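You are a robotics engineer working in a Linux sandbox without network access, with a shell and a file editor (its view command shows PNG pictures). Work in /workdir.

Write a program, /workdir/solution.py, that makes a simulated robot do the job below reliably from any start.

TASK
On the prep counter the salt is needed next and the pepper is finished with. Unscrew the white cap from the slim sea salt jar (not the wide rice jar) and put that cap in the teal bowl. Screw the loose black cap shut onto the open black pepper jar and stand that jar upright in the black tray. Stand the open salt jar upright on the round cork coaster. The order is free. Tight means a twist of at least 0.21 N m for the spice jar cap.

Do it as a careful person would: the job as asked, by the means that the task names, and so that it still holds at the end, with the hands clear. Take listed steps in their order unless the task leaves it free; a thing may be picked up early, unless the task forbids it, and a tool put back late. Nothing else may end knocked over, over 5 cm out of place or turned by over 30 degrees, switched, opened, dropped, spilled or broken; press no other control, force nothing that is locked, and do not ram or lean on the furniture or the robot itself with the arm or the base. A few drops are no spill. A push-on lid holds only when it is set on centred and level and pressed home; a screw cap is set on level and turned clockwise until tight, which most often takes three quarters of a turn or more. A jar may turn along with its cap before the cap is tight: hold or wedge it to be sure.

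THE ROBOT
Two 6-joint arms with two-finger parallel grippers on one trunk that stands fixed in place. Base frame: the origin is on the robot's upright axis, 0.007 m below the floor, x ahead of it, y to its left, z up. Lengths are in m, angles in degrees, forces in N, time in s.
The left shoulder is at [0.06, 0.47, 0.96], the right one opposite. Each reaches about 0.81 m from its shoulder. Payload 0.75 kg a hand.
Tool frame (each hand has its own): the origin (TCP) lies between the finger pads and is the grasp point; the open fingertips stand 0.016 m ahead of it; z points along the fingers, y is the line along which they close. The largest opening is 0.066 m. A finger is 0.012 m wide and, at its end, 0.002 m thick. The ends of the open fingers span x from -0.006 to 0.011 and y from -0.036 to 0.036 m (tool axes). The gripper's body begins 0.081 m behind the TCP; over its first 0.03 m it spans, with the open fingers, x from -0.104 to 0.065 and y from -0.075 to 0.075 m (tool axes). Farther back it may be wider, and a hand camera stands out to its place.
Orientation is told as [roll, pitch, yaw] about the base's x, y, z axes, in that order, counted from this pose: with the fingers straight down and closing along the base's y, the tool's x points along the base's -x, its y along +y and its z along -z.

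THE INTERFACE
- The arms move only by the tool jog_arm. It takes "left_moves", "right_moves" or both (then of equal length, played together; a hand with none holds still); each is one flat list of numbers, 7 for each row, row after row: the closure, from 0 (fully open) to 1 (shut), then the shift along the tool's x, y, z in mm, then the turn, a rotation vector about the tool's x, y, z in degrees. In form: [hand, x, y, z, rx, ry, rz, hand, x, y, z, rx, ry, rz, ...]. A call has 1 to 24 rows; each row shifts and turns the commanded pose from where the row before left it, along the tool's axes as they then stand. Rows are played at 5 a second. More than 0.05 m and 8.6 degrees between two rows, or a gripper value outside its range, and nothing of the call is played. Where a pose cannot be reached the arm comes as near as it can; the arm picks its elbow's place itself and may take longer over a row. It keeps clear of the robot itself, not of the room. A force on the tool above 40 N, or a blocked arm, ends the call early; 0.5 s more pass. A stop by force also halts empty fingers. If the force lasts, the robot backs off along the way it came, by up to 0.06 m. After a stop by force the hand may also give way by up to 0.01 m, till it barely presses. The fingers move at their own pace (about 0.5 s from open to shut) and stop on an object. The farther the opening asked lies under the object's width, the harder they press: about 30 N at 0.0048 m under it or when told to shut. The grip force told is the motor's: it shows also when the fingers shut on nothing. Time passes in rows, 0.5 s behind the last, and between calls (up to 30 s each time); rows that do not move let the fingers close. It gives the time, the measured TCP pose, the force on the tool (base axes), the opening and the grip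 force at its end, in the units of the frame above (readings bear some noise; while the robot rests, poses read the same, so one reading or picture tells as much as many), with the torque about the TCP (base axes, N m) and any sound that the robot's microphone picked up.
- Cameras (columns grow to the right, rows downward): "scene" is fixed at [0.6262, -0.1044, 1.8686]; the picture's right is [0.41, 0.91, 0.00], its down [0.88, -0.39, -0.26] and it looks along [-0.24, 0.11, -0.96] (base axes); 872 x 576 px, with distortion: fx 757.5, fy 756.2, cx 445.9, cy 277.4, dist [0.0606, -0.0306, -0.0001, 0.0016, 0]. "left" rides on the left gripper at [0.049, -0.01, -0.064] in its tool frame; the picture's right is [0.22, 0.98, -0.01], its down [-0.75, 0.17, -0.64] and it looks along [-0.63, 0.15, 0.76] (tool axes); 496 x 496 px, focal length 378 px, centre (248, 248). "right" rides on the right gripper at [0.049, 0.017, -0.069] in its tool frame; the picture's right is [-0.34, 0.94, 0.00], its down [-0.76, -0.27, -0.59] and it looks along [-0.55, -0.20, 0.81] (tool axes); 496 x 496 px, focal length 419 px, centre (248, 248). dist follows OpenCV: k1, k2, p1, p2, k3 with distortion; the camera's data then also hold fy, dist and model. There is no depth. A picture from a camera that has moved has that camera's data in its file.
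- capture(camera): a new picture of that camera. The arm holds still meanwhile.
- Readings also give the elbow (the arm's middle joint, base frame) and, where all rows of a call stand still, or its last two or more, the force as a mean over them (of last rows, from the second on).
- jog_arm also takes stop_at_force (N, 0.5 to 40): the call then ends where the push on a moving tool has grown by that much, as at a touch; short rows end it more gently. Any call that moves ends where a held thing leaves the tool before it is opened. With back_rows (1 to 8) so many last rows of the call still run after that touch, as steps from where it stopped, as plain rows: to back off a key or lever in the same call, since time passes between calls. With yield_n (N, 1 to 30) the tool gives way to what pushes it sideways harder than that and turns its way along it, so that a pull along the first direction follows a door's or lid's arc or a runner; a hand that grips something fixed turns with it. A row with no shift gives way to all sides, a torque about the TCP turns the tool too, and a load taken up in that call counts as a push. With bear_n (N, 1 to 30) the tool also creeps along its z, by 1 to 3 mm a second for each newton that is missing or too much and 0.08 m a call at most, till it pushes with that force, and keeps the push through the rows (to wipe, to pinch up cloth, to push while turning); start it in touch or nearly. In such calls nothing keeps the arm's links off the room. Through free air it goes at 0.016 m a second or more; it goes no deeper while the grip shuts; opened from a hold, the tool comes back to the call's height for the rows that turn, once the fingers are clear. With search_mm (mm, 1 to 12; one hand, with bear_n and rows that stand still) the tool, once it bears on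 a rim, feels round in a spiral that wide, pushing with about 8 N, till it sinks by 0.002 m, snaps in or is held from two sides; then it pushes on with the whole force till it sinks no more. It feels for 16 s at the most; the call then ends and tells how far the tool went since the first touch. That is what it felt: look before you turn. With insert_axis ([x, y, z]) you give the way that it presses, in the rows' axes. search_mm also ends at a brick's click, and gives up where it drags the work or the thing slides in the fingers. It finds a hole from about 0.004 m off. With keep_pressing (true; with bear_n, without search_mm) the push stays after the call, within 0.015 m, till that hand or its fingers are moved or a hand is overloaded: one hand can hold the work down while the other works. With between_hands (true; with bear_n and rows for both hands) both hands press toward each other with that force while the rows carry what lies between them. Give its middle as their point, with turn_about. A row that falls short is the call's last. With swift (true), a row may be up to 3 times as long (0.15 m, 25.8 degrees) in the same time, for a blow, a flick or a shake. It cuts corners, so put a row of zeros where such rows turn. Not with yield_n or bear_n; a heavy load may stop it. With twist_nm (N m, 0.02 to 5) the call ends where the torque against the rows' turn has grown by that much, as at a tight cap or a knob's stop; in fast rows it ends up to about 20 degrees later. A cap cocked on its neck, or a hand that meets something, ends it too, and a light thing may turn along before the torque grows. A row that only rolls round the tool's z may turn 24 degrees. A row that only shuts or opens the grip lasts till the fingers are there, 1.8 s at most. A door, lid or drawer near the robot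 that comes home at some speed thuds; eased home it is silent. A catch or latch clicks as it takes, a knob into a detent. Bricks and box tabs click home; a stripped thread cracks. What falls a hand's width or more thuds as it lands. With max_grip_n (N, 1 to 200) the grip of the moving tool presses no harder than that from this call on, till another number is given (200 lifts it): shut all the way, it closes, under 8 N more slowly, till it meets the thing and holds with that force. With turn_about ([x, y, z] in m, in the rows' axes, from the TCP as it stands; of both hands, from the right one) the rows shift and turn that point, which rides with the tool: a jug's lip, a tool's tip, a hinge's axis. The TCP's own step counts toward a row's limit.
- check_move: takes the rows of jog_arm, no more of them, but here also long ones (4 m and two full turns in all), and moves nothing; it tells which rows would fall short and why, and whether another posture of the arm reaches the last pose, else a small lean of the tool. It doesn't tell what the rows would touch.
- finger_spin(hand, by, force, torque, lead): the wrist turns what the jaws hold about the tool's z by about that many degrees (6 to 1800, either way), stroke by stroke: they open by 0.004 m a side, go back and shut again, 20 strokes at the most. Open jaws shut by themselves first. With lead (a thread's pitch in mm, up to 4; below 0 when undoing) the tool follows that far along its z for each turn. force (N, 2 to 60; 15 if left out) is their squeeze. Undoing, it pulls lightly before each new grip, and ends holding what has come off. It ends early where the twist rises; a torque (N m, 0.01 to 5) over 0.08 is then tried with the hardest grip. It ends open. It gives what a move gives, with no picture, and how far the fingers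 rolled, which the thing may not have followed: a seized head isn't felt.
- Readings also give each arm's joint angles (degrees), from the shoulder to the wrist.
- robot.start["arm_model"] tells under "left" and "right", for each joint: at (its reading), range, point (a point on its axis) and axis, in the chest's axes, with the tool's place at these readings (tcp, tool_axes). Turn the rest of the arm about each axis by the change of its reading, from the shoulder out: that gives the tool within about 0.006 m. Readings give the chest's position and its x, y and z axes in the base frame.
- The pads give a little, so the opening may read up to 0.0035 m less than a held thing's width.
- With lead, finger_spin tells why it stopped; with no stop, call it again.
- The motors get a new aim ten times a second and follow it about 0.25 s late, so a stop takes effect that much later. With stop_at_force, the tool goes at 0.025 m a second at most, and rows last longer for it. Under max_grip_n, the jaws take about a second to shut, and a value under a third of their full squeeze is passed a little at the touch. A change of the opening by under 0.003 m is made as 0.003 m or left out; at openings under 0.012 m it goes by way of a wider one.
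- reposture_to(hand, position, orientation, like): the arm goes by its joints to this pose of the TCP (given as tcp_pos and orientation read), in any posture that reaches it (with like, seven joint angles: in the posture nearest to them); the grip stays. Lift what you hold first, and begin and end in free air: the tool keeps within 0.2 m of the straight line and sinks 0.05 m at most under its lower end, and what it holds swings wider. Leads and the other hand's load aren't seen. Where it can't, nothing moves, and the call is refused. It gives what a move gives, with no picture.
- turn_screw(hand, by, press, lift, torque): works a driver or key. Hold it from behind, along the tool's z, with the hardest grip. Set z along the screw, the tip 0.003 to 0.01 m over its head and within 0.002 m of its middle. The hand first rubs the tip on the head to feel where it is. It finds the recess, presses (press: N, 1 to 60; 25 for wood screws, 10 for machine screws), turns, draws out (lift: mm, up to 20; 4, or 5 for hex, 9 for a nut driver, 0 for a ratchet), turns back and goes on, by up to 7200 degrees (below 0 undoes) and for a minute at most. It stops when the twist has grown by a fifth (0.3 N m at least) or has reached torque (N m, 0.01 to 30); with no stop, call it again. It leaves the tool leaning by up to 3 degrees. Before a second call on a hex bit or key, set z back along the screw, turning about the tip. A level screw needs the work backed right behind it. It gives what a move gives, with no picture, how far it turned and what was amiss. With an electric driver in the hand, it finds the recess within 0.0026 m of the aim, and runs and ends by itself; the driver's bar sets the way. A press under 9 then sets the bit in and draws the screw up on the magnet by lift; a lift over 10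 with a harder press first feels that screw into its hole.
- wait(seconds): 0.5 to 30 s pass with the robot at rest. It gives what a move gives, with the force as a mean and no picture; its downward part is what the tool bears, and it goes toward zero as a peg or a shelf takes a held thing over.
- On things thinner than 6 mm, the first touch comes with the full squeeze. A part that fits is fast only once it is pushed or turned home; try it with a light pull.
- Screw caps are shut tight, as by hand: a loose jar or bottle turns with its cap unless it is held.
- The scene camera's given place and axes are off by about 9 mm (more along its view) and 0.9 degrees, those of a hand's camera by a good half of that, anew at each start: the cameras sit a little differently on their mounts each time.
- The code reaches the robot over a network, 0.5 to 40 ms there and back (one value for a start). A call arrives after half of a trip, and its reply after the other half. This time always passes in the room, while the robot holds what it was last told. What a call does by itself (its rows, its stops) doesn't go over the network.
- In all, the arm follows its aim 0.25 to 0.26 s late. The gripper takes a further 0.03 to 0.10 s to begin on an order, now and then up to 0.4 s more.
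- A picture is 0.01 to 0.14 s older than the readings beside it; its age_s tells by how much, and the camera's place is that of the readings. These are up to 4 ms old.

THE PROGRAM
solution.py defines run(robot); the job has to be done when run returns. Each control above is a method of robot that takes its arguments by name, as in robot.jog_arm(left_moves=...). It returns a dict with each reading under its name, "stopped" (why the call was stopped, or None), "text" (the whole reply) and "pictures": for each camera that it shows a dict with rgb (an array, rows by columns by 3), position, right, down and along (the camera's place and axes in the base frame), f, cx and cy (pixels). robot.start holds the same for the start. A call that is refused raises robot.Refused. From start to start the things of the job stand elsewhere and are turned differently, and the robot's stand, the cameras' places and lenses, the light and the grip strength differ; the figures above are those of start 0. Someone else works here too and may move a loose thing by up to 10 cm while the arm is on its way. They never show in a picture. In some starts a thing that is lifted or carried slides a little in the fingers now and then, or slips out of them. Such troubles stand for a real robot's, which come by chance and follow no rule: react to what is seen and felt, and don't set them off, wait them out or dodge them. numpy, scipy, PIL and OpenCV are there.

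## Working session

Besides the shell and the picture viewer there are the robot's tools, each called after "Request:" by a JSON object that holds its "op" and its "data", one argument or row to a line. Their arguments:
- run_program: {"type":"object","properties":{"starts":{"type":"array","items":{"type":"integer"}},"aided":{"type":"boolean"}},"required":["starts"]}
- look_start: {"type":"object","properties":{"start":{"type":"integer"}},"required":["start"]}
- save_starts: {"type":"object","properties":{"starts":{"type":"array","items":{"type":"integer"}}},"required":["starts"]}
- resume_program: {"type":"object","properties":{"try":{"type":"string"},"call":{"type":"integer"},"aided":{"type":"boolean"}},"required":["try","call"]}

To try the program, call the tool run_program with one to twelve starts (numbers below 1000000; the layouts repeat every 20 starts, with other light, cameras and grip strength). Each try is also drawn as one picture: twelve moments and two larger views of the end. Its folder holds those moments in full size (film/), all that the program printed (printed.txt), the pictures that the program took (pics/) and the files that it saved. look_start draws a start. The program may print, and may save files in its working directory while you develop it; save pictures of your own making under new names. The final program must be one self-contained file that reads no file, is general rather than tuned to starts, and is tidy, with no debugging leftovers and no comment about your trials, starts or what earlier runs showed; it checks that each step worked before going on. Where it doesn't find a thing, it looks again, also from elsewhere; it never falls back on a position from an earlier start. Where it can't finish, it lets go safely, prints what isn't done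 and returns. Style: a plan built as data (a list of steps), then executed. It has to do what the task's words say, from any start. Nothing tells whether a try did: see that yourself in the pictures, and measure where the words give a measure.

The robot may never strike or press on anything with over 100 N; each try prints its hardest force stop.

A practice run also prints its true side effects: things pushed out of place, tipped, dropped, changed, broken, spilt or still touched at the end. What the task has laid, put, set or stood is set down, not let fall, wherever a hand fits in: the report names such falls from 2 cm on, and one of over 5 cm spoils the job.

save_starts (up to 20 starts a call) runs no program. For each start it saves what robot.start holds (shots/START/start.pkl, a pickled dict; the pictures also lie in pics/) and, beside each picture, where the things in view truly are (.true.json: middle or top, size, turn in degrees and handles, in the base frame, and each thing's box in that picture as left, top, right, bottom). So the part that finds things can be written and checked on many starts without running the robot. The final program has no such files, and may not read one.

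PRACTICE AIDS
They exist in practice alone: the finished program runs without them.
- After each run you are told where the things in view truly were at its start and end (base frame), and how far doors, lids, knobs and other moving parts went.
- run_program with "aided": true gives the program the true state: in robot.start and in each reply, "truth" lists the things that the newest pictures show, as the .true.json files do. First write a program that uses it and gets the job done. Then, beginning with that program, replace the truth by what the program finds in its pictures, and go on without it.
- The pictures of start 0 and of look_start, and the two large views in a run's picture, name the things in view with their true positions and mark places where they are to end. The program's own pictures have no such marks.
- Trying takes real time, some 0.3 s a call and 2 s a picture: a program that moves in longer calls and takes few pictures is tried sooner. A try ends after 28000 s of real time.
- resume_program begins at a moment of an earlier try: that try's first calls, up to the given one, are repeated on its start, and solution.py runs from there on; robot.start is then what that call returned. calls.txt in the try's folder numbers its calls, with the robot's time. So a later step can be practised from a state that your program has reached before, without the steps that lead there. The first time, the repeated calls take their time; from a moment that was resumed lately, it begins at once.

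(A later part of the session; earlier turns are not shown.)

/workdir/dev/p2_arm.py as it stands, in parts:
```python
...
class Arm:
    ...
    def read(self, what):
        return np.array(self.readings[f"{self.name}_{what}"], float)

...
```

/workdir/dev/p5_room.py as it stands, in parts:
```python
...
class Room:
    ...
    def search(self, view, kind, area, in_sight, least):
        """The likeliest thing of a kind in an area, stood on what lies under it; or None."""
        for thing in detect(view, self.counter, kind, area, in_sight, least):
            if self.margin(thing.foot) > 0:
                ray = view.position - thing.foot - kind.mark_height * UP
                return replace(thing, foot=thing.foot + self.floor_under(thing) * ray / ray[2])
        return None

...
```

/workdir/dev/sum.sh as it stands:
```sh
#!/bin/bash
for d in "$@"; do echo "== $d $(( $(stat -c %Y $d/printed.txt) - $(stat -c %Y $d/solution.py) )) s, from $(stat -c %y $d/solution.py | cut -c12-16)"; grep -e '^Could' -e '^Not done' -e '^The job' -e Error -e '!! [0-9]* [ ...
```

Request:
{"op": "run_program", "data": {
  "starts": [20,27,32,40,41,42,43,44,45,46,47,48],
  "aided": true
}}

```text
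start 20: the program ran to its end; ended at 884 s after 871 calls; force stops 0; side effects: none; picture: runs/028_start20/film.png
truly, at the start (base frame, m): spice jar middle [0.51, 0.131, 0.953], turned 100.0 degrees; spice jar cap middle [0.51, 0.131, 0.995], turned 100.0 degrees; bowl middle [0.676, 0.196, 0.934], turned -68.0 degrees; spice jar middle [0.482, -0.186, 0.958], turned -142.0 degrees; takeout tray middle [0.473, 0.259, 0.922], turned 117.0 degrees; coaster middle [0.54, -0.043, 0.91], turned -91.0 degrees; spice jar cap middle [0.416, -0.029, 0.916], turned -142.0 degrees; spice jar cap middle [0.653, 0.095, 1.004], turned -83.0 degrees; spice jar middle [0.653, 0.095, 0.958], turned -83.0 degrees; rice jar lid middle [0.693, 0.009, 1.012], turned -83.0 degrees
truly, at the end (base frame, m): spice jar middle [0.54, -0.041, 0.96], turned 90.0 degrees; spice jar cap middle [0.687, 0.192, 0.922], turned 103.0 degrees; bowl middle [0.676, 0.196, 0.934], turned -68.0 degrees; spice jar middle [0.477, 0.255, 0.962], turned -108.0 degrees; takeout tray middle [0.473, 0.259, 0.922], turned 117.0 degrees; coaster middle [0.54, -0.043, 0.91], turned -91.0 degrees; spice jar cap middle [0.477, 0.255, 1.008], turned 17.0 degrees; drinking glass middle [0.664, 0.508, 0.959], turned -87.0 degrees; dough ball middle [0.659, 0.39, 0.928], turned -83.0 degrees; side plate middle [0.661, 0.368, 0.918], turned -83.0 degrees; dough ball middle [0.664, 0.345, 0.928], turned -83.0 degrees; kitchen timer minute button middle [0.694, -0.472, 0.928], slid to -0.0 (shut 0.0, open 0.003); kitchen timer second button middle [0.697, -0.499, 0.928], slid to -0.0 (shut 0.0, open 0.003)
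truly, parts that move: kitchen timer minute button slides from 0 (shut) to 3 (open) mm: -0 at the start, -0 to -0 on the way, -0 at the end; kitchen timer second button slides from 0 (shut) to 3 (open) mm: -0 at the start, -0 to -0 on the way, -0 at the end

start 27: the program ran to its end; ended at 769 s after 771 calls; force stops 0; side effects: masa ball was pushed out of place; masa ball was pushed out of place; masa plate was pushed out of place; picture: runs/028_start27/film.png
truly, at the start (base frame, m): spice jar middle [0.506, 0.087, 0.943], turned -162.0 degrees; spice jar cap middle [0.506, 0.087, 0.985], turned -162.0 degrees; bowl middle [0.665, 0.251, 0.923], turned -80.0 degrees; spice jar middle [0.425, -0.136, 0.948], turned -37.0 degrees; takeout tray middle [0.388, 0.278, 0.912], turned -62.0 degrees; coaster middle [0.559, -0.09, 0.9], turned -168.0 degrees; spice jar cap middle [0.409, 0.003, 0.906], turned -65.0 degrees; spice jar cap middle [0.632, 0.148, 0.994], turned -83.0 degrees; lentil jar lid middle [0.685, -0.042, 1.002], turned -83.0 degrees; spice jar middle [0.632, 0.148, 0.948], turned -83.0 degrees; rice jar lid middle [0.673, 0.062, 1.002], turned -83.0 degrees; lentil jar middle [0.685, -0.042, 0.952], turned -83.0 degrees
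truly, at the end (base frame, m): spice jar middle [0.561, -0.087, 0.95], turned 175.0 degrees; spice jar cap middle [0.675, 0.247, 0.912], turned -51.0 degrees; bowl middle [0.665, 0.251, 0.923], turned -80.0 degrees; spice jar middle [0.391, 0.277, 0.952], turned -10.0 degrees; takeout tray middle [0.388, 0.278, 0.912], turned -62.0 degrees; coaster middle [0.559, -0.09, 0.9], turned -168.0 degrees; spice jar cap middle [0.391, 0.277, 0.998], turned 117.0 degrees; dough ball middle [0.488, 0.342, 0.918], turned -110.0 degrees; drinking glass middle [0.555, 0.55, 0.951], turned -73.0 degrees; dough ball middle [0.497, 0.302, 0.921], turned -46.0 degrees; side plate middle [0.521, 0.332, 0.908], turned -64.0 degrees; kitchen timer minute button middle [0.674, -0.419, 0.918], slid to -0.0 (shut 0.0, open 0.003); kitchen timer second button middle [0.677, -0.445, 0.918], slid to -0.0 (shut 0.0, open 0.003); kitchen timer start button middle [0.68, -0.472, 0.918], slid to -0.0 (shut 0.0, open 0.003)
truly, parts that move: kitchen timer start button slides from 0 (shut) to 3 (open) mm: -0 at the start, -0 to -0 on the way, -0 at the end; kitchen timer minute button slides from 0 (shut) to 3 (open) mm: -0 at the start, -0 to -0 on the way, -0 at the end; kitchen timer second button slides from 0 (shut) to 3 (open) mm: -0 at the start, -0 to -0 on the way, -0 at the end

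start 32: the program ran to its end; ended at 849 s after 842 calls; force stops 0; side effects: none; picture: runs/028_start32/film.png
truly, at the start (base frame, m): spice jar middle [0.412, 0.068, 0.947], turned -84.0 degrees; spice jar cap middle [0.412, 0.068, 0.989], turned -84.0 degrees; bowl middle [0.688, 0.18, 0.928], turned -81.0 degrees; spice jar middle [0.477, -0.153, 0.952], turned 10.0 degrees; takeout tray middle [0.517, 0.271, 0.916], turned -121.0 degrees; coaster middle [0.527, 0.041, 0.904], turned -142.0 degrees; spice jar cap middle [0.427, -0.027, 0.91], turned -75.0 degrees; rice jar lid middle [0.65, -0.017, 1.006], turned -103.0 degrees; spice jar cap middle [0.675, 0.078, 0.998], turned -93.0 degrees; rice jar middle [0.65, -0.017, 0.956], turned -103.0 degrees; lentil jar lid middle [0.694, -0.119, 1.006], turned -93.0 degrees; spice jar middle [0.675, 0.078, 0.952], turned -93.0 degrees
truly, at the end (base frame, m): spice jar middle [0.528, 0.041, 0.954], turned -69.0 degrees; spice jar cap middle [0.701, 0.177, 0.916], turned -64.0 degrees; bowl middle [0.687, 0.18, 0.928], turned -81.0 degrees; spice jar middle [0.518, 0.27, 0.956], turned 50.0 degrees; takeout tray middle [0.517, 0.271, 0.916], turned -121.0 degrees; coaster middle [0.527, 0.041, 0.904], turned -142.0 degrees; spice jar cap middle [0.518, 0.27, 1.002], turned 124.0 degrees; kitchen timer minute button middle [0.619, -0.488, 0.922], slid to -0.0 (shut 0.0, open 0.003); kitchen timer second button middle [0.617, -0.515, 0.922], slid to -0.0 (shut 0.0, open 0.003); kitchen timer start button middle [0.616, -0.542, 0.922], slid to -0.0 (shut 0.0, open 0.003); kitchen timer middle [0.633, -0.516, 0.91], turned -93.0 degrees; drinking glass middle [0.669, 0.492, 0.948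], turned -43.0 degrees
truly, parts that move: kitchen timer minute button slides from 0 (shut) to 3 (open) mm: -0 at the start, -0 to -0 on the way, -0 at the end; kitchen timer second button slides from 0 (shut) to 3 (open) mm: -0 at the start, -0 to -0 on the way, -0 at the end; kitchen timer start button slides from 0 (shut) to 3 (open) mm: -0 at the start, -0 to -0 on the way, -0 at the end

start 40: the program ran to its end; ended at 785 s after 764 calls; force stops 0; side effects: none; picture: runs/028_start40/film.png
truly, at the start (base frame, m): spice jar middle [0.51, 0.131, 0.953], turned 100.0 degrees; spice jar cap middle [0.51, 0.131, 0.995], turned 100.0 degrees; bowl middle [0.676, 0.196, 0.934], turned -68.0 degrees; spice jar middle [0.482, -0.186, 0.958], turned -142.0 degrees; takeout tray middle [0.473, 0.259, 0.922], turned 117.0 degrees; coaster middle [0.54, -0.043, 0.91], turned -91.0 degrees; spice jar cap middle [0.416, -0.029, 0.916], turned -142.0 degrees; spice jar cap middle [0.653, 0.095, 1.004], turned -83.0 degrees; spice jar middle [0.653, 0.095, 0.958], turned -83.0 degrees; rice jar lid middle [0.693, 0.009, 1.012], turned -83.0 degrees
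truly, at the end (base frame, m): spice jar middle [0.54, -0.04, 0.96], turned 75.0 degrees; spice jar cap middle [0.685, 0.193, 0.922], turned 107.0 degrees; bowl middle [0.676, 0.196, 0.934], turned -68.0 degrees; spice jar middle [0.475, 0.26, 0.962], turned -106.0 degrees; takeout tray middle [0.473, 0.259, 0.922], turned 117.0 degrees; coaster middle [0.54, -0.043, 0.91], turned -91.0 degrees; spice jar cap middle [0.475, 0.26, 1.008], turned -14.0 degrees; drinking glass middle [0.664, 0.508, 0.959], turned -87.0 degrees; lime half middle [0.618, 0.648, 0.932], turned -77.0 degrees; dough ball middle [0.659, 0.39, 0.928], turned -83.0 degrees; side plate middle [0.661, 0.368, 0.918], turned -83.0 degrees; dough ball middle [0.664, 0.345, 0.928], turned -83.0 degrees; kitchen timer minute button middle [0.694, -0.472, 0.928], slid to -0.0 (shut 0.0, open 0.003); kitchen timer second button middle [0.697, -0.499, 0.928], slid to -0.0 (shut 0.0, open 0.003); orange half middle [0.605, 0.731, 0.938], turned -77.0 degrees
truly, parts that move: kitchen timer minute button slides from 0 (shut) to 3 (open) mm: -0 at the start, -0 to -0 on the way, -0 at the end; kitchen timer second button slides from 0 (shut) to 3 (open) mm: -0 at the start, -0 to -0 on the way, -0 at the end; kitchen timer start button slides from 0 (shut) to 3 (open) mm: -0 at the start, -0 to -0 on the way, -0 at the end; probe thermometer button slides from 0 (shut) to 3 (open) mm: -0 at the start, -0 to -0 on the way, -0 at the end

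start 41: the program ran to its end; ended at 707 s after 731 calls; force stops 2, the hardest at 40 N; side effects: none; picture: runs/028_start41/film.png
truly, at the start (base frame, m): spice jar middle [0.446, -0.05, 0.952], turned -87.0 degrees; spice jar cap middle [0.446, -0.05, 0.994], turned -87.0 degrees; bowl middle [0.619, 0.029, 0.932], turned -98.0 degrees; spice jar middle [0.528, -0.379, 0.957], turned 174.0 degrees; takeout tray middle [0.483, 0.176, 0.92], turned 122.0 degrees; coaster middle [0.457, -0.146, 0.908], turned 102.0 degrees; spice jar cap middle [0.336, -0.186, 0.914], turned -95.0 degrees; rice jar lid middle [0.625, -0.162, 1.01], turned -96.0 degrees; lentil jar lid middle [0.627, -0.268, 1.01], turned -110.0 degrees; spice jar cap middle [0.604, -0.07, 1.003], turned -96.0 degrees; rice jar middle [0.625, -0.162, 0.96], turned -96.0 degrees; lentil jar middle [0.627, -0.268, 0.96], turned -110.0 degrees; spice jar middle [0.604, -0.07, 0.957], turned -96.0 degrees; banana piece middle [0.609, -0.382, 0.918], turned -92.0 degrees; spice jar cap middle [0.683, -0.083, 1.003], turned -86.0 degrees; banana piece middle [0.607, -0.43, 0.918], turned -72.0 degrees
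truly, at the end (base frame, m): spice jar middle [0.458, -0.144, 0.958], turned -93.0 degrees; spice jar cap middle [0.625, 0.025, 0.92], turned -46.0 degrees; bowl middle [0.619, 0.029, 0.932], turned -97.0 degrees; spice jar middle [0.485, 0.169, 0.961], turned -122.0 degrees; takeout tray middle [0.483, 0.176, 0.92], turned 122.0 degrees; coaster middle [0.457, -0.145, 0.908], turned 102.0 degrees; kitchen timer minute button middle [0.523, -0.632, 0.926], slid to -0.0 (shut 0.0, open 0.003); spice jar cap middle [0.485, 0.169, 1.007], turned 127.0 degrees; kitchen timer middle [0.536, -0.661, 0.914], turned -96.0 degrees; banana piece middle [0.607, -0.43, 0.918], turned -72.0 degrees; banana piece middle [0.609, -0.382, 0.918], turned -92.0 degrees; lentil jar lid middle [0.627, -0.268, 1.01], turned -110.0 degrees; berry tray middle [0.631, -0.407, 0.918], turned -92.0 degrees; lime half middle [0.659, 0.476, 0.93], turned -96.0 degrees; mango piece middle [0.653, -0.432, 0.919], turned -32.0 degrees; spoon middle [0.623, -0.585, 0.909], turned -88.0 degrees
truly, parts that move: kitchen timer minute button slides from 0 (shut) to 3 (open) mm: -0 at the start, -0 to -0 on the way, -0 at the end; kitchen timer second button slides from 0 (shut) to 3 (open) mm: -0 at the start, -0 to -0 on the way, -0 at the end; kitchen timer start button slides from 0 (shut) to 3 (open) mm: -0 at the start, -0 to -0 on the way, -0 at the end

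start 42: the program ran to its end; ended at 715 s after 702 calls; force stops 2, the hardest at 40 N; side effects: none; picture: runs/028_start42/film.png
truly, at the start (base frame, m): spice jar middle [0.374, 0.065, 0.95], turned 178.0 degrees; spice jar cap middle [0.374, 0.065, 0.992], turned 178.0 degrees; bowl middle [0.664, 0.147, 0.929], turned -82.0 degrees; spice jar middle [0.529, -0.241, 0.955], turned 166.0 degrees; takeout tray middle [0.38, 0.274, 0.918], turned -47.0 degrees; coaster middle [0.488, -0.052, 0.906], turned 77.0 degrees; spice jar cap middle [0.372, -0.058, 0.912], turned -90.0 degrees; lentil jar lid middle [0.58, -0.139, 1.008], turned -100.0 degrees; lentil jar middle [0.58, -0.139, 0.958], turned -100.0 degrees; spice jar cap middle [0.611, 0.045, 1.001], turned -97.0 degrees; rice jar lid middle [0.63, -0.047, 1.008], turned -97.0 degrees; spice jar middle [0.611, 0.045, 0.955], turned -97.0 degrees; rice jar middle [0.63, -0.047, 0.958], turned -97.0 degrees; banana piece middle [0.604, -0.252, 0.916], turned -97.0 degrees; banana piece middle [0.598, -0.299, 0.916], turned -77.0 degrees
truly, at the end (base frame, m): spice jar middle [0.488, -0.049, 0.956], turned 166.0 degrees; spice jar cap middle [0.676, 0.143, 0.918], turned -158.0 degrees; bowl middle [0.664, 0.147, 0.929], turned -82.0 degrees; spice jar middle [0.384, 0.27, 0.959], turned -142.0 degrees; takeout tray middle [0.38, 0.274, 0.918], turned -47.0 degrees; coaster middle [0.488, -0.052, 0.906], turned 77.0 degrees; spice jar cap middle [0.384, 0.27, 1.005], turned 94.0 degrees; kitchen timer minute button middle [0.522, -0.516, 0.924], slid to -0.0 (shut 0.0, open 0.003); kitchen timer second button middle [0.518, -0.543, 0.924], slid to -0.0 (shut 0.0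, open 0.003); kitchen timer start button middle [0.515, -0.57, 0.924], slid to -0.0 (shut 0.0, open 0.003); kitchen timer middle [0.534, -0.545, 0.912], turned -97.0 degrees; spoon middle [0.622, -0.47, 0.907], turned -89.0 degrees; banana piece middle [0.598, -0.299, 0.916], turned -77.0 degrees; banana piece middle [0.604, -0.252, 0.916], turned -97.0 degrees; berry tray middle [0.624, -0.278, 0.916], turned -97.0 degrees; mango piece middle [0.644, -0.305, 0.917], turned -37.0 degrees
truly, parts that move: kitchen timer minute button slides from 0 (shut) to 3 (open) mm: -0 at the start, -0 to -0 on the way, -0 at the end; kitchen timer second button slides from 0 (shut) to 3 (open) mm: -0 at the start, -0 to -0 on the way, -0 at the end; kitchen timer start button slides from 0 (shut) to 3 (open) mm: -0 at the start, -0 to -0 on the way, -0 at the end

start 43: the program ran to its end; ended at 788 s after 786 calls; force stops 0; side effects: none; picture: runs/028_start43/film.png
truly, at the start (base frame, m): spice jar middle [0.5, 0.087, 0.949], turned -168.0 degrees; spice jar cap middle [0.5, 0.087, 0.991], turned -168.0 degrees; bowl middle [0.633, 0.174, 0.93], turned -95.0 degrees; spice jar middle [0.38, -0.192, 0.954], turned -7.0 degrees; takeout tray middle [0.452, 0.334, 0.918], turned 44.0 degrees; coaster middle [0.495, -0.101, 0.906], turned -27.0 degrees; spice jar cap middle [0.337, -0.065, 0.912], turned -73.0 degrees; spice jar cap middle [0.613, 0.065, 1.0], turned -92.0 degrees; lentil jar lid middle [0.636, -0.131, 1.008], turned -92.0 degrees; spice jar middle [0.613, 0.065, 0.954], turned -92.0 degrees; rice jar lid middle [0.64, -0.026, 1.008], turned -92.0 degrees; banana piece middle [0.575, -0.28, 0.916], turned -114.0 degrees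; lentil jar middle [0.636, -0.131, 0.958], turned -92.0 degrees; banana piece middle [0.608, -0.246, 0.916], turned -134.0 degrees; rice jar middle [0.64, -0.026, 0.958], turned -92.0 degrees; spice jar cap middle [0.693, 0.057, 1.0], turned -82.0 degrees
truly, at the end (base frame, m): spice jar middle [0.496, -0.102, 0.956], turned -178.0 degrees; spice jar cap middle [0.644, 0.168, 0.918], turned -174.0 degrees; bowl middle [0.633, 0.174, 0.93], turned -95.0 degrees; spice jar middle [0.454, 0.328, 0.958], turned 35.0 degrees; takeout tray middle [0.452, 0.334, 0.918], turned 44.0 degrees; coaster middle [0.495, -0.101, 0.906], turned -27.0 degrees; spice jar cap middle [0.454, 0.328, 1.004], turned 89.0 degrees; kitchen timer minute button middle [0.567, -0.501, 0.924], slid to -0.0 (shut 0.0, open 0.003); kitchen timer second button middle [0.566, -0.528, 0.924], slid to -0.0 (shut 0.0, open 0.003); kitchen timer start button middle [0.565, -0.555, 0.924], slid to -0.0 (shut 0.0, open 0.003); kitchen timer middle [0.582, -0.529, 0.912], turned -92.0 degrees; drinking glass middle [0.625, 0.462, 0.956], turned -61.0 degrees; banana piece middle [0.575, -0.28, 0.916], turned -114.0 degrees; lime half middle [0.634, 0.617, 0.926], turned -92.0 degrees; berry tray middle [0.608, -0.279, 0.915], turned -134.0 degrees; spoon middle [0.664, -0.448, 0.907], turned -84.0 degrees
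truly, parts that move: kitchen timer second button slides from 0 (shut) to 3 (open) mm: -0 at the start, -0 to -0 on the way, -0 at the end; kitchen timer start button slides from 0 (shut) to 3 (open) mm: -0 at the start, -0 to -0 on the way, -0 at the end; kitchen timer minute button slides from 0 (shut) to 3 (open) mm: -0 at the start, -0 to -0 on the way, -0 at the end

start 44: the program ran to its end; ended at 747 s after 732 calls; force stops 0; side effects: none; picture: runs/028_start44/film.png
truly, at the start (base frame, m): spice jar middle [0.336, -0.035, 0.955], turned 163.0 degrees; spice jar cap middle [0.336, -0.035, 0.997], turned 163.0 degrees; bowl middle [0.631, 0.061, 0.936], turned -16.0 degrees; spice jar middle [0.447, -0.26, 0.96], turned 5.0 degrees; takeout tray middle [0.381, 0.112, 0.924], turned 18.0 degrees; coaster middle [0.471, -0.158, 0.912], turned -72.0 degrees; spice jar cap middle [0.384, -0.227, 0.918], turned -85.0 degrees; lentil jar lid middle [0.577, -0.231, 1.014], turned -97.0 degrees; rice jar lid middle [0.606, -0.126, 1.014], turned -92.0 degrees; lentil jar middle [0.577, -0.231, 0.964], turned -97.0 degrees; spice jar cap middle [0.579, -0.035, 1.006], turned -92.0 degrees; rice jar middle [0.606, -0.126, 0.964], turned -92.0 degrees; spice jar middle [0.579, -0.035, 0.96], turned -92.0 degrees; banana piece middle [0.536, -0.373, 0.922], turned -64.0 degrees; lime half middle [0.6, 0.514, 0.933], turned -92.0 degrees; drinking glass middle [0.608, 0.371, 0.957], turned -64.0 degrees
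truly, at the end (base frame, m): spice jar middle [0.473, -0.155, 0.962], turned 145.0 degrees; spice jar cap middle [0.642, 0.055, 0.924], turned -175.0 degrees; bowl middle [0.631, 0.061, 0.936], turned -16.0 degrees; spice jar middle [0.381, 0.116, 0.964], turned 24.0 degrees; takeout tray middle [0.381, 0.112, 0.924], turned 18.0 degrees; coaster middle [0.471, -0.158, 0.912], turned -72.0 degrees; banana piece middle [0.536, -0.373, 0.922], turned -64.0 degrees; banana piece middle [0.557, -0.417, 0.922], turned -44.0 degrees; kitchen timer minute button middle [0.533, -0.602, 0.93], slid to -0.0 (shut 0.0, open 0.003); kitchen timer second button middle [0.531, -0.629, 0.93], slid to -0.0 (shut 0.0, open 0.003); berry tray middle [0.567, -0.385, 0.921], turned -64.0 degrees; kitchen timer start button middle [0.53, -0.656, 0.93], slid to -0.0 (shut 0.0, open 0.003); kitchen timer middle [0.547, -0.629, 0.918], turned -92.0 degrees; mango piece middle [0.577, -0.353, 0.922], turned -24.0 degrees; drinking glass middle [0.608, 0.371, 0.957], turned -64.0 degrees; mango piece middle [0.598, -0.397, 0.922], turned -4.0 degrees
truly, parts that move: kitchen timer minute button slides from 0 (shut) to 3 (open) mm: -0 at the start, -0 to -0 on the way, -0 at the end; kitchen timer second button slides from 0 (shut) to 3 (open) mm: -0 at the start, -0 to -0 on the way, -0 at the end; kitchen timer start button slides from 0 (shut) to 3 (open) mm: -0 at the start, -0 to -0 on the way, -0 at the end

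start 45: the program ran to its end; ended at 698 s after 694 calls; force stops 0; side effects: none; picture: runs/028_start45/film.png
truly, at the start (base frame, m): spice jar middle [0.398, 0.071, 0.947], turned 93.0 degrees; spice jar cap middle [0.398, 0.071, 0.989], turned 93.0 degrees; bowl middle [0.615, 0.172, 0.927], turned -92.0 degrees; spice jar middle [0.518, -0.22, 0.952], turned 10.0 degrees; takeout tray middle [0.395, 0.193, 0.915], turned 148.0 degrees; coaster middle [0.516, -0.053, 0.904], turned 28.0 degrees; spice jar cap middle [0.389, -0.06, 0.909], turned -51.0 degrees; spice jar cap middle [0.615, 0.059, 0.998], turned -84.0 degrees; lentil jar lid middle [0.634, -0.143, 1.005], turned -79.0 degrees; spice jar middle [0.615, 0.059, 0.952], turned -84.0 degrees; rice jar lid middle [0.654, -0.028, 1.005], turned -84.0 degrees; lentil jar middle [0.634, -0.143, 0.955], turned -79.0 degrees; rice jar middle [0.654, -0.028, 0.955], turned -84.0 degrees; spice jar cap middle [0.695, 0.061, 0.998], turned -74.0 degrees
truly, at the end (base frame, m): spice jar middle [0.517, -0.052, 0.953], turned 82.0 degrees; spice jar cap middle [0.624, 0.166, 0.915], turned 112.0 degrees; bowl middle [0.615, 0.172, 0.927], turned -92.0 degrees; spice jar middle [0.396, 0.192, 0.956], turned 50.0 degrees; takeout tray middle [0.395, 0.193, 0.915], turned 148.0 degrees; coaster middle [0.516, -0.053, 0.904], turned 28.0 degrees; spice jar cap middle [0.396, 0.192, 1.002], turned 128.0 degrees; drinking glass middle [0.605, 0.47, 0.951], turned -84.0 degrees; lime half middle [0.56, 0.608, 0.926], turned -84.0 degrees; orange half middle [0.557, 0.692, 0.931], turned -84.0 degrees; dough ball middle [0.627, 0.353, 0.921], turned -84.0 degrees; kitchen timer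 minute button middle [0.646, -0.509, 0.921], slid to -0.0 (shut 0.0, open 0.003); kitchen timer second button middle [0.649, -0.536, 0.921], slid to -0.0 (shut 0.0, open 0.003); chopping board middle [0.604, 0.64, 0.907], turned -84.0 degrees; side plate middle [0.629, 0.331, 0.911], turned -84.0 degrees; kitchen timer start button middle [0.651, -0.563, 0.921], slid to -0.0 (shut 0.0, open 0.003)
truly, parts that move: kitchen timer start button slides from 0 (shut) to 3 (open) mm: -0 at the start, -0 to -0 on the way, -0 at the end; kitchen timer minute button slides from 0 (shut) to 3 (open) mm: -0 at the start, -0 to -0 on the way, -0 at the end; probe thermometer button slides from 0 (shut) to 3 (open) mm: -0 at the start, -0 to -0 on the way, -0 at the end; kitchen timer second button slides from 0 (shut) to 3 (open) mm: -0 at the start, -0 to -0 on the way, -0 at the end

start 46: the program ran to its end; ended at 775 s after 773 calls; force stops 0; side effects: none; picture: runs/028_start46/film.png
truly, at the start (base frame, m): spice jar middle [0.502, 0.08, 0.944], turned -97.0 degrees; spice jar cap middle [0.502, 0.08, 0.986], turned -97.0 degrees; bowl middle [0.659, 0.102, 0.925], turned -75.0 degrees; spice jar middle [0.538, -0.293, 0.949], turned 170.0 degrees; takeout tray middle [0.36, 0.121, 0.912], turned -2.0 degrees; coaster middle [0.548, -0.129, 0.901], turned 75.0 degrees; spice jar cap middle [0.378, -0.139, 0.906], turned -83.0 degrees; orange half middle [0.563, 0.622, 0.927], turned -74.0 degrees; lime half middle [0.582, 0.54, 0.922], turned -74.0 degrees; spice jar cap middle [0.628, -0.012, 0.995], turned -88.0 degrees; chopping board middle [0.617, 0.58, 0.903], turned -74.0 degrees; spice jar middle [0.628, -0.012, 0.949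], turned -88.0 degrees; orange half middle [0.641, 0.64, 0.927], turned -74.0 degrees; lentil jar lid middle [0.665, -0.206, 1.002], turned -88.0 degrees; measuring jug middle [0.647, 0.809, 0.97], turned 112.0 degrees; grapefruit half middle [0.662, 0.549, 0.931], turned -74.0 degrees
truly, at the end (base frame, m): spice jar middle [0.549, -0.127, 0.951], turned -139.0 degrees; spice jar cap middle [0.669, 0.096, 0.912], turned -123.0 degrees; bowl middle [0.659, 0.102, 0.925], turned -75.0 degrees; spice jar middle [0.36, 0.123, 0.953], turned -148.0 degrees; takeout tray middle [0.36, 0.121, 0.912], turned -2.0 degrees; coaster middle [0.548, -0.129, 0.901], turned 75.0 degrees; drinking glass middle [0.611, 0.402, 0.949], turned -116.0 degrees; spice jar cap middle [0.36, 0.123, 0.999], turned 99.0 degrees; kitchen timer minute button middle [0.625, -0.581, 0.918], slid to -0.0 (shut 0.0, open 0.003); chopping board middle [0.617, 0.58, 0.903], turned -74.0 degrees; kitchen timer second button middle [0.626, -0.608, 0.918], slid to -0.0 (shut 0.0, open 0.003); kitchen timer start button middle [0.627, -0.635, 0.918], slid to -0.0 (shut 0.0, open 0.003); banana piece middle [0.656, -0.373, 0.91], turned -55.0 degrees; kitchen timer middle [0.641, -0.607, 0.906], turned -88.0 degrees; banana piece middle [0.644, -0.327, 0.91], turned -75.0 degrees
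truly, parts that move: kitchen timer minute button slides from 0 (shut) to 3 (open) mm: -0 at the start, -0 to -0 on the way, -0 at the end; kitchen timer second button slides from 0 (shut) to 3 (open) mm: -0 at the start, -0 to -0 on the way, -0 at the end; kitchen timer start button slides from 0 (shut) to 3 (open) mm: -0 at the start, -0 to -0 on the way, -0 at the end; probe thermometer button slides from 0 (shut) to 3 (open) mm: -0 at the start, -0 to -0 on the way, -0 at the end

start 47: the program ran to its end; ended at 700 s after 706 calls; force stops 0; side effects: none; picture: runs/028_start47/film.png
truly, at the start (base frame, m): spice jar middle [0.506, 0.087, 0.943], turned -162.0 degrees; spice jar cap middle [0.506, 0.087, 0.985], turned -162.0 degrees; bowl middle [0.665, 0.251, 0.923], turned -80.0 degrees; spice jar middle [0.425, -0.136, 0.948], turned -37.0 degrees; takeout tray middle [0.388, 0.278, 0.912], turned -62.0 degrees; coaster middle [0.559, -0.09, 0.9], turned -168.0 degrees; spice jar cap middle [0.409, 0.003, 0.906], turned -65.0 degrees; spice jar cap middle [0.632, 0.148, 0.994], turned -83.0 degrees; spice jar middle [0.632, 0.148, 0.948], turned -83.0 degrees; lentil jar lid middle [0.685, -0.042, 1.002], turned -83.0 degrees; rice jar lid middle [0.673, 0.062, 1.002], turned -83.0 degrees
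truly, at the end (base frame, m): spice jar middle [0.56, -0.092, 0.95], turned 161.0 degrees; spice jar cap middle [0.676, 0.247, 0.912], turned -149.0 degrees; bowl middle [0.665, 0.251, 0.923], turned -80.0 degrees; spice jar middle [0.388, 0.275, 0.952], turned -10.0 degrees; takeout tray middle [0.388, 0.278, 0.912], turned -62.0 degrees; coaster middle [0.559, -0.09, 0.9], turned -168.0 degrees; spice jar cap middle [0.388, 0.275, 0.998], turned 83.0 degrees; drinking glass middle [0.555, 0.55, 0.951], turned -73.0 degrees; dough ball middle [0.657, 0.445, 0.918], turned -92.0 degrees; dough ball middle [0.655, 0.402, 0.918], turned -92.0 degrees; side plate middle [0.656, 0.423, 0.908], turned -92.0 degrees; kitchen timer minute button middle [0.674, -0.419, 0.918], slid to -0.0 (shut 0.0, open 0.003); kitchen timer second button middle [0.677, -0.445, 0.918], slid to -0.0 (shut 0.0, open 0.003); kitchen timer start button middle [0.68, -0.472, 0.918], slid to -0.0 (shut 0.0, open 0.003)
truly, parts that move: kitchen timer minute button slides from 0 (shut) to 3 (open) mm: -0 at the start, -0 to -0 on the way, -0 at the end; kitchen timer second button slides from 0 (shut) to 3 (open) mm: -0 at the start, -0 to -0 on the way, -0 at the end; probe thermometer button slides from 0 (shut) to 3 (open) mm: -0 at the start, -0 to -0 on the way, -0 at the end; kitchen timer start button slides from 0 (shut) to 3 (open) mm: -0 at the start, -0 to -0 on the way, -0 at the end

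start 48: the program ran to its end; ended at 758 s after 762 calls; force stops 3, the hardest at 40 N; side effects: none; picture: runs/028_start48/film.png
truly, at the start (base frame, m): spice jar middle [0.386, -0.041, 0.951], turned -81.0 degrees; spice jar cap middle [0.386, -0.041, 0.993], turned -81.0 degrees; bowl middle [0.626, 0.136, 0.931], turned -176.0 degrees; spice jar middle [0.499, -0.231, 0.956], turned -168.0 degrees; takeout tray middle [0.431, 0.132, 0.919], turned 70.0 degrees; coaster middle [0.522, -0.075, 0.908], turned 81.0 degrees; spice jar cap middle [0.36, -0.175, 0.913], turned -115.0 degrees; spice jar cap middle [0.601, 0.032, 1.002], turned -84.0 degrees; lentil jar lid middle [0.627, -0.172, 1.009], turned -64.0 degrees; spice jar middle [0.601, 0.032, 0.956], turned -84.0 degrees; lentil jar middle [0.627, -0.172, 0.959], turned -64.0 degrees; rice jar lid middle [0.648, -0.055, 1.009], turned -79.0 degrees; banana piece middle [0.642, -0.291, 0.918], turned -56.0 degrees; spice jar cap middle [0.681, 0.036, 1.002], turned -74.0 degrees; rice jar middle [0.648, -0.055, 0.959], turned -79.0 degrees
truly, at the end (base frame, m): spice jar middle [0.524, -0.076, 0.957], turned -70.0 degrees; spice jar cap middle [0.638, 0.131, 0.919], turned -75.0 degrees; bowl middle [0.626, 0.136, 0.932], turned -176.0 degrees; spice jar middle [0.382, 0.061, 0.96], turned -137.0 degrees; takeout tray middle [0.376, 0.062, 0.919], turned 70.0 degrees; coaster middle [0.522, -0.075, 0.908], turned 81.0 degrees; lime half middle [0.537, 0.576, 0.929], turned -84.0 degrees; drinking glass middle [0.585, 0.443, 0.956], turned -84.0 degrees; orange half middle [0.532, 0.672, 0.933], turned -84.0 degrees; chopping board middle [0.581, 0.613, 0.91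], turned -84.0 degrees; grapefruit half middle [0.623, 0.57, 0.936], turned -84.0 degrees; kitchen timer minute button middle [0.64, -0.535, 0.925], slid to -0.0 (shut 0.0, open 0.003); kitchen timer second button middle [0.643, -0.562, 0.925], slid to -0.0 (shut 0.0, open 0.003); kitchen timer start button middle [0.646, -0.589, 0.925], slid to -0.0 (shut 0.0, open 0.003); orange half middle [0.616, 0.676, 0.933], turned -84.0 degrees; kitchen timer middle [0.659, -0.56, 0.913], turned -84.0 degrees
truly, parts that move: kitchen timer minute button slides from 0 (shut) to 3 (open) mm: -0 at the start, -0 to -0 on the way, -0 at the end; kitchen timer second button slides from 0 (shut) to 3 (open) mm: -0 at the start, -0 to -0 on the way, -0 at the end; kitchen timer start button slides from 0 (shut) to 3 (open) mm: -0 at the start, -0 to -0 on the way, -0 at the end
```

```bash
cd /workdir; dev/sum.sh runs/028_*
```

```text
== runs/028_start20 2402 s, from 00:40
Could not unscrew the white cap from the salt jar: the salt jar is not where it was.
Could not stand the open salt jar on the coaster: the open salt jar has slid in the fingers.
Could not set the black cap on the pepper jar: the black cap is not where it was.
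The job is done.
== runs/028_start27 2191 s, from 00:42
Could not put the white cap in the bowl: the bowl is not where it was.
The job is done.
== runs/028_start32 2240 s, from 00:44
Could not set the black cap on the pepper jar: the pepper jar is not where it was.
Could not set the black cap on the pepper jar: the pepper jar has slid in the fingers.
Could not stand the pepper jar in the tray: the coaster is not where it was.
The job is done.
== runs/028_start40 2155 s, from 00:44
Could not set the black cap on the pepper jar: the pepper jar is not where it was.
The job is done.
== runs/028_start41 1943 s, from 00:43
  !! 265 jog_arm stopped in row 5 (left hand): the force on the tool passed its limit at 40 N (the readings are from after the stop); the commanded pose is now the measur
  !! 266 jog_arm stopped in row 5 (left hand): the force on the tool passed its limit at 40 N (the readings are from after the stop); the commanded pose is now the measur
The job is done.
== runs/028_start42 1712 s, from 00:41
  !! 180 jog_arm stopped in row 3 (left hand): the force on the tool passed its limit at 40 N (the readings are from after the stop); the commanded pose is now the measur
  !! 181 jog_arm stopped in row 5 (left hand): the force on the tool passed its limit at 40 N (the readings are from after the stop); the commanded pose is now the measur
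Could not stand the open salt jar on the coaster: the open salt jar is not where it was.
The job is done.
== runs/028_start43 2219 s, from 00:41
Could not unscrew the white cap from the salt jar: the salt jar has slid in the fingers.
Could not unscrew the white cap from the salt jar: the salt jar has slid in the fingers.
The job is done.
== runs/028_start44 1954 s, from 00:45
Could not set the black cap on the pepper jar: the pepper jar is not where it was.
The job is done.
== runs/028_start45 1904 s, from 00:43
The job is done.
== runs/028_start46 2141 s, from 00:44
Could not set the black cap on the pepper jar: the black cap is not where it was.
The job is done.
== runs/028_start47 1804 s, from 00:41
The job is done.
== runs/028_start48 2143 s, from 00:43
Could not unscrew the white cap from the salt jar: the salt jar is not where it was.
  !! 272 jog_arm stopped in row 7 (left hand): the force on the tool passed its limit at 40 N (the readings are from after the stop); the commanded pose is now the measur
  !! 273 jog_arm stopped in row 4 (left hand): the force on the tool passed its limit at 40 N (the readings are from after the stop); the commanded pose is now the measur
  !! 274 jog_arm stopped in row 7 (left hand): the force on the tool passed its limit at 40 N (the readings are from after the stop); the commanded pose is now the measur
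Could not stand the open salt jar on the coaster: the open salt jar is not where it was.
Could not stand the open salt jar on the coaster: the tray is not where it was.
The job is done.
```

View /workdir/runs/028_start27/film.png

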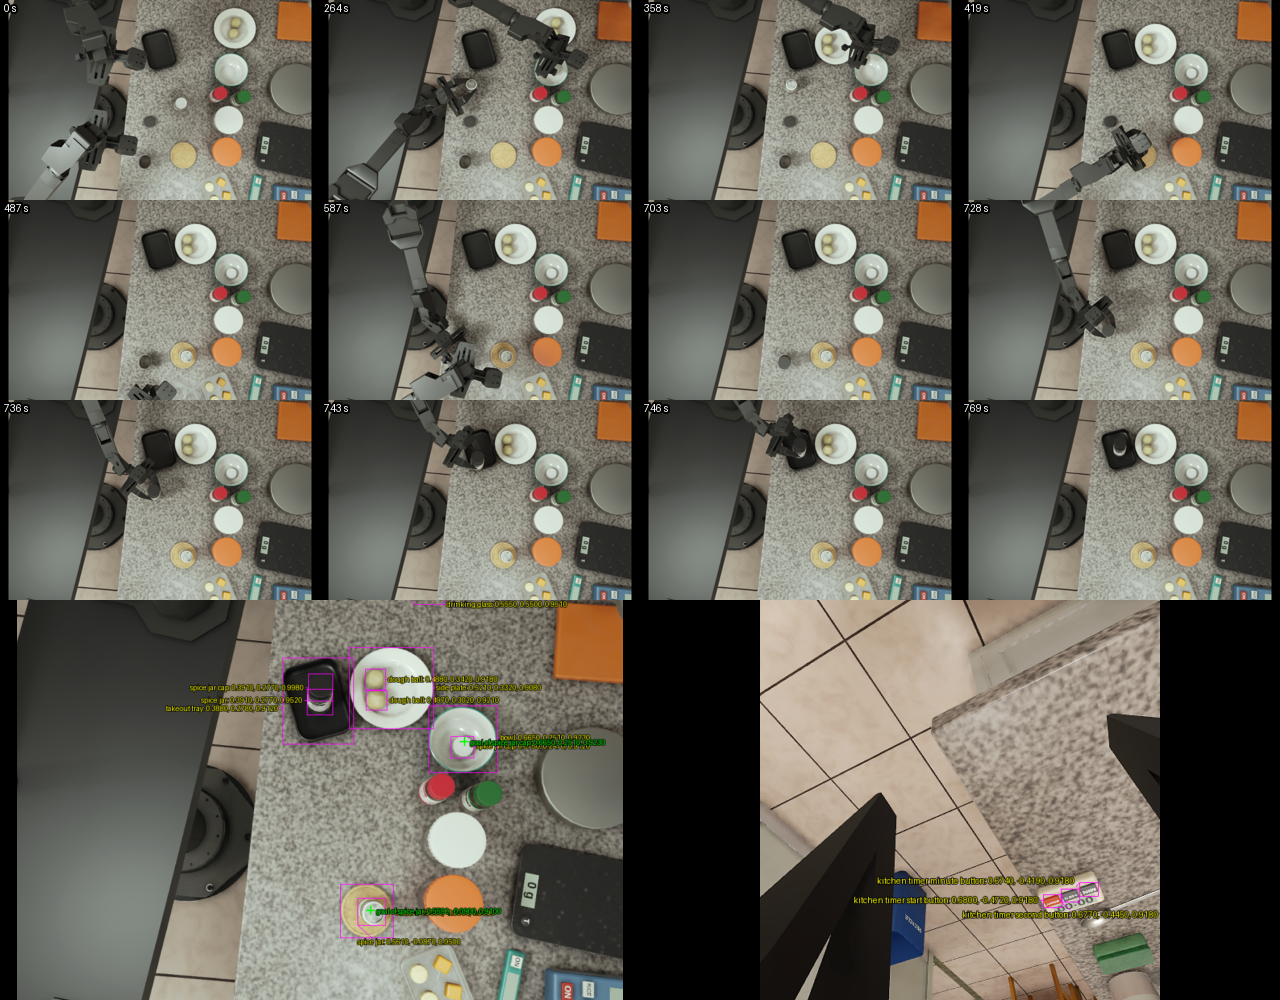

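```bash
cd /workdir && awk '/\.put white cap/{f=1} f&&/\.put open/{exit} f' runs/028_start27/printed.txt | grep -v -e '   descend' | sed 's/black cap.*coaster[^;]*;//' | cut -c1-190 | head -70
```

```text
(no output)
```

```bash
cd /workdir && awk '/-> lifts_off True/{f=1} f&&/pick_up open/{exit} f' runs/028_start27/printed.txt | grep -v -e '   descend' -e '  err ' | sed 's/black cap.*coaster[^;]*;//' | cut -c1-170 | head -70
```

```text
 -> lifts_off True
#231 t246 .carry left P([673.7 248.4 931.2] 63/0/0) bowl
  #231 t246 left.glide P([ 390.9  133.2 1040.1] 84/-128/0)
  #232 t248 left.glide P([ 414.9  189.8 1040.1] 84/-109/0)
  view 22 scene
  survey  bowl [664. 252.] s0.96 e[-0.7  1. ]; tray [389. 279.] s0.96 e[0.7 0.7]; open salt jar [391. 134.] s1.00 e[1.4 1.5]; white cap [415. 188.] s1.00 e[0.5 1.3] TILT7
  #234 t250 left.glide P([442.2 238.5 960.9] 80/-91/0)
  view 23 scene
  survey  bowl [664. 252.] s0.97 e[-0.7  1.1]; tray [389. 279.] s1.00 e[0.7 0.7]; open salt jar [391. 134.] s0.90 e[1.4 1.5]; white cap [448. 238.] s1.00 e[2.1 1. ] TILT1
  #236 t252 left.glide P([475.3 272.9 962.5] 77/-73/0)
  view 24 scene
  survey  bowl [664. 252.] s0.97 e[-0.7  1.1]; tray [389. 279.] s1.00 e[0.7 0.7]; open salt jar [391. 134.] s0.91 e[1.4 1.5]; white cap [478. 271.] s1.00 e[2.  1.3] TILT1
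  #238 t254 left.glide P([515.7 289.3 962.5] 73/-55/0)
  view 25 scene
  survey  bowl [664. 252.] s0.96 e[-0.7  1.1]; tray [389. 279.] s0.98 e[0.7 0.7]; open salt jar [391. 134.] s0.87 e[1.4 1.5]; white cap [519. 289.] s1.00 e[3.  0.8] TILT1
  #240 t256 left.glide P([563.4 287.9 929.4] 70/-36/0)
  view 26 scene
  survey  bowl [664. 252.] s0.96 e[-1.   1.4]; tray [389. 279.] s0.97 e[1.  0.6]; open salt jar [391. 134.] s0.88 e[1.4 1.5]; white cap [569. 285.] s1.00 e[4.2 0.2] TILT2
  #242 t258 left.glide P([563.4 287.9 987.2] 70/-36/0)
  #243 t260 left.glide P([617.  272.1 987.2] 62/-18/0)
  view 27 scene
  survey  bowl [664. 252.] s0.95 e[-1.   1.4]; tray [389. 279.] s0.98 e[0.8 0.7]; open salt jar [391. 134.] s0.90 e[1.4 1.5]; white cap [623. 268.] s1.00 e[5.2 0.1] TILT2
  #245 t262 left.glide P([673.7 248.4 987.2] 58/0/0)
  view 28 scene
  survey  bowl [664. 252.] s0.00 e[-1.   1.4]; tray [389. 279.] s0.98 e[0.8 0.8]; open salt jar [391. 134.] s0.91 e[1.4 1.5]; white cap [684. 246.] s1.00 e[ 4.9 -0.4] TIL
Could not put the white cap in the bowl: the bowl is not where it was.
#247 t264 .recover 
  #247 t264 left.set_opening 0
   -> set_opening 0.0367
  #248 t265 .clear_hands 
    #248 t265 left.set_opening 0
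     -> set_opening 0.0367
    view 29 scene
    survey  bowl [664. 252.] s0.00 e[-1.   1.4]; tray [389. 279.] s0.97 e[0.9 0.7]; open salt jar [391. 134.] s0.90 e[1.4 1.5]; white cap [684. 246.] s1.00 e[ 4.9 -0.4] T
    #250 t266 .set_down left P([525.  330.1 915.1] 90/-128/0)
      #250 t266 .carry left P([525.  330.1 915.1] 90/-128/0)
        #250 t266 left.glide P([682.8 308.9 986.3] 61/-16/0)
        view 30 scene
        survey  bowl [664. 252.] s0.96 e[-1.   1.4]; tray [389. 279.] s0.97 e[0.9 0.7]; open salt jar [391. 134.] s0.91 e[1.4 1.5]; white cap [691. 307.] s1.00 e[ 5.2 -0.
        #252 t269 left.glide P([687.6 361.8 982.3] 65/-32/0)
        view 31 scene
        survey  bowl [664. 252.] s0.97 e[-0.8  1.1]; tray [389. 279.] s0.98 e[0.9 0.7]; open salt jar [391. 134.] s0.91 e[1.4 1.5]; white cap [698. 361.] s1.00 e[4.8 0.9]
        #254 t270 left.glide P([684.6 400.5 949.5] 70/-48/0)
        view 32 scene
        survey  bowl [664. 252.] s0.97 e[-0.8  1.1]; tray [389. 279.] s0.98 e[0.9 0.7]; open salt jar [391. 134.] s0.91 e[1.4 1.5]; white cap [689. 398.] s1.00 e[3.3 1.4]
        #256 t272 left.glide P([671.5 420.7 929.4] 74/-64/0)
        view 33 scene
        survey  bowl [664. 252.] s0.97 e[-0.8  1.1]; tray [389. 279.] s0.97 e[0.9 0.6]; open salt jar [391. 134.] s0.93 e[1.4 1.5]; white cap [676. 418.] s1.00 e[3.1 1.7]
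        #258 t274 left.glide P([647.5 420.9 929.7] 78/-80/0)
        view 34 scene
        survey  bowl [664. 252.] s0.97 e[-0.8  1.1]; tray [389. 278.] s0.98 e[0.9 0.5]; open salt jar [391. 134.] s0.96 e[1.4 1.5]; white cap [652. 422.] s1.00 e[2.8 1.4]
        #260 t275 left.glide P([613.2 402.6 930. ] 82/-96/0)
        view 35 scene
        survey  bowl [664. 252.] s0.97 e[-0.8  1. ]; tray [389. 279.] s0.98 e[0.9 0.7]; open salt jar [391. 134.] s0.96 e[1.4 1.5]; white cap [618. 405.] s1.00 e[1.9 1.8]
        #262 t277 left.glide P([571.2 370.2 930.1] 85/-112/0)
        view 36 scene
        survey  bowl [664. 252.] s0.96 e[-0.8  1.1]; tray [389. 279.] s0.98 e[0.9 0.7]; open salt jar [391. 134.] s0.91 e[1.4 1.5]; white cap [574. 371.] s1.00 e[1.7 2.1]
        #264 t278 left.glide P([525.  330.1 930.1] 90/-128/0)
        view 37 scene
        survey  bowl [664. 252.] s0.97 e[-0.8  1. ]; tray [391. 279.] s0.87 e[2.6 1.3]; open salt jar [391. 134.] s0.89 e[1.4 1.5]; white cap [524. 329.] s1.00 e[0.1 2.2]
      #266 t280 left.descend P([525.  330.1 915.1] 90/-128/0) 0.004
       -> descend True
      #280 t293 left.set_opening 0.054
       -> set_opening 0.0536
    #281 t295 left.glide P([ 525.   330.1 1081.2] 72/-128/0)
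    #282 t300 left.swing P([ 300.   469.8 1150. ] 90/0/0)
    #284 t303 right.set_opening 0.066
     -> set_opening 0.0659
    #285 t304 right.glide P([ 388.   130.7 1081.2] 12/0/-20)
    #286 t308 right.glide P([ 388.   130.7 1081.2] 12/0/-20)
```

```bash
cd /workdir && cat > dev/why.py <<'EOF'
import sys,re
for r in sys.argv[1:]:
    T=open(r+'/printed.txt').read().split('\n')
    for n,l in enumerate(T):
        m=re.match(r'Could.*: the (.*) is not where',l)
        if m:
            S=[k for k in range(len(T)) if re.match(r' *survey',T[k])]; i=max(j for j,k in enumerate(S) if k<n)
            f=lambda k:(re.findall(r'(?:survey|;) '+m[1]+r' ([^;]*)',T[k]) or [''])[0][:48]
            act=[x.strip().split(' ')[2] for x in T[:n] if re.search(r' \.(hover|carry)',x)][-1]
            print(r[-2:],m[1],act,T[S[i]-1].strip(),'|',' | '.join(f(S[j]) for j in range(i-1,min(i+2,len(S)))))
EOF
python dev/why.py runs/028_*; for s in 41 42 48; do echo == $s; W=130 dev/ctx.sh runs/028_start$s 'passed its limit' 3 3 3 2>/dev/null | head -30; done; cat dev/ctx.sh
```

```text
20 salt jar .hover view 18 scene | [392. 135.] s1.00 e[0.1 0.7] | [392. 135.] s0.00 e[0.1 0.7] | [392. 135.] s0.98 e[0.2 0.9]
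20 black cap .hover view 68 scene | [418. -30.] s0.80 | [418. -30.] s0.00 e[ 2.  -0.6] | [418. -29.] s0.86
27 bowl .carry view 28 scene | [664. 252.] s0.95 e[-1.   1.4] | [664. 252.] s0.00 e[-1.   1.4] | [664. 252.] s0.00 e[-1.   1.4]
32 pepper jar .hover view 54 scene | [ 478. -156.] s0.88 e[ 0.8 -3.4] | [ 478. -156.] s0.00 e[ 0.8 -3.4] | [ 478. -156.] s0.88 e[ 0.7 -3.4]
32 coaster .carry view 99 scene | [528.  40.] s0.41 e[ 0.6 -1.2] | [528.  40.] s0.00 e[ 0.6 -1.2] | [528.  40.] s0.00 e[ 0.6 -1.2]
40 pepper jar .hover view 76 scene | [ 420. -147.] s1.00 e[0.2 1. ] | [ 420. -147.] s0.00 e[0.2 1. ] | [ 420. -147.] s1.00 e[0.4 1. ]
42 open salt jar .hover view 14 scene | [374.  63.] s1.00 e[-0.1 -0.7] | [374.  63.] s0.00 e[-0.1 -0.7] | [374.  63.] s1.00 e[-0.1 -0.7]
44 pepper jar .hover view 60 scene | [ 447. -262.] s0.91 e[ 0.1 -1.8] | [ 447. -262.] s0.00 e[ 0.1 -1.8] | [ 447. -262.] s0.91 e[ 0.  -1.9]
46 black cap .carry view 93 scene | [ 389. -299.] s0.98 e[-0.6  0.6] | [ 389. -299.] s0.00 e[-0.6  0.6] | [ 389. -299.] s0.00 e[-0.6  0.6]
48 salt jar .hover view 30 scene | [331. 192.] s1.00 e[0.  0.8] | [331. 192.] s0.00 e[0.  0.8] | [331. 192.] s1.00 e[-0.1  0.8]
48 open salt jar .hover view 48 scene | [329. 192.] s1.00 e[-1.3  1.2] | [329. 192.] s0.00 e[-1.3  1.2] | [329. 192.] s1.00 e[-1.3  1.2]
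48 tray .carry view 54 scene | [434. 133.] s0.93 e[3.4 0.9] | [382.  65.] s0.86 e[6.  3.1] | [383.  65.] s0.90 e[6.8 3.1]
== 41
== 42
== 48
#!/bin/bash
# ctx.sh run pattern before after [max]
grep -v -e '-> roll' -e '-> set_op' -e "taken" -e "!! [0-9]* [a-z_]* None \['stops" /workdir/runs/$1/printed.txt | grep -m ${5:-1} -B$3 -A$4 -e "$2" | sed 's/  */ /g' | cut -c1-${W:-200}
```

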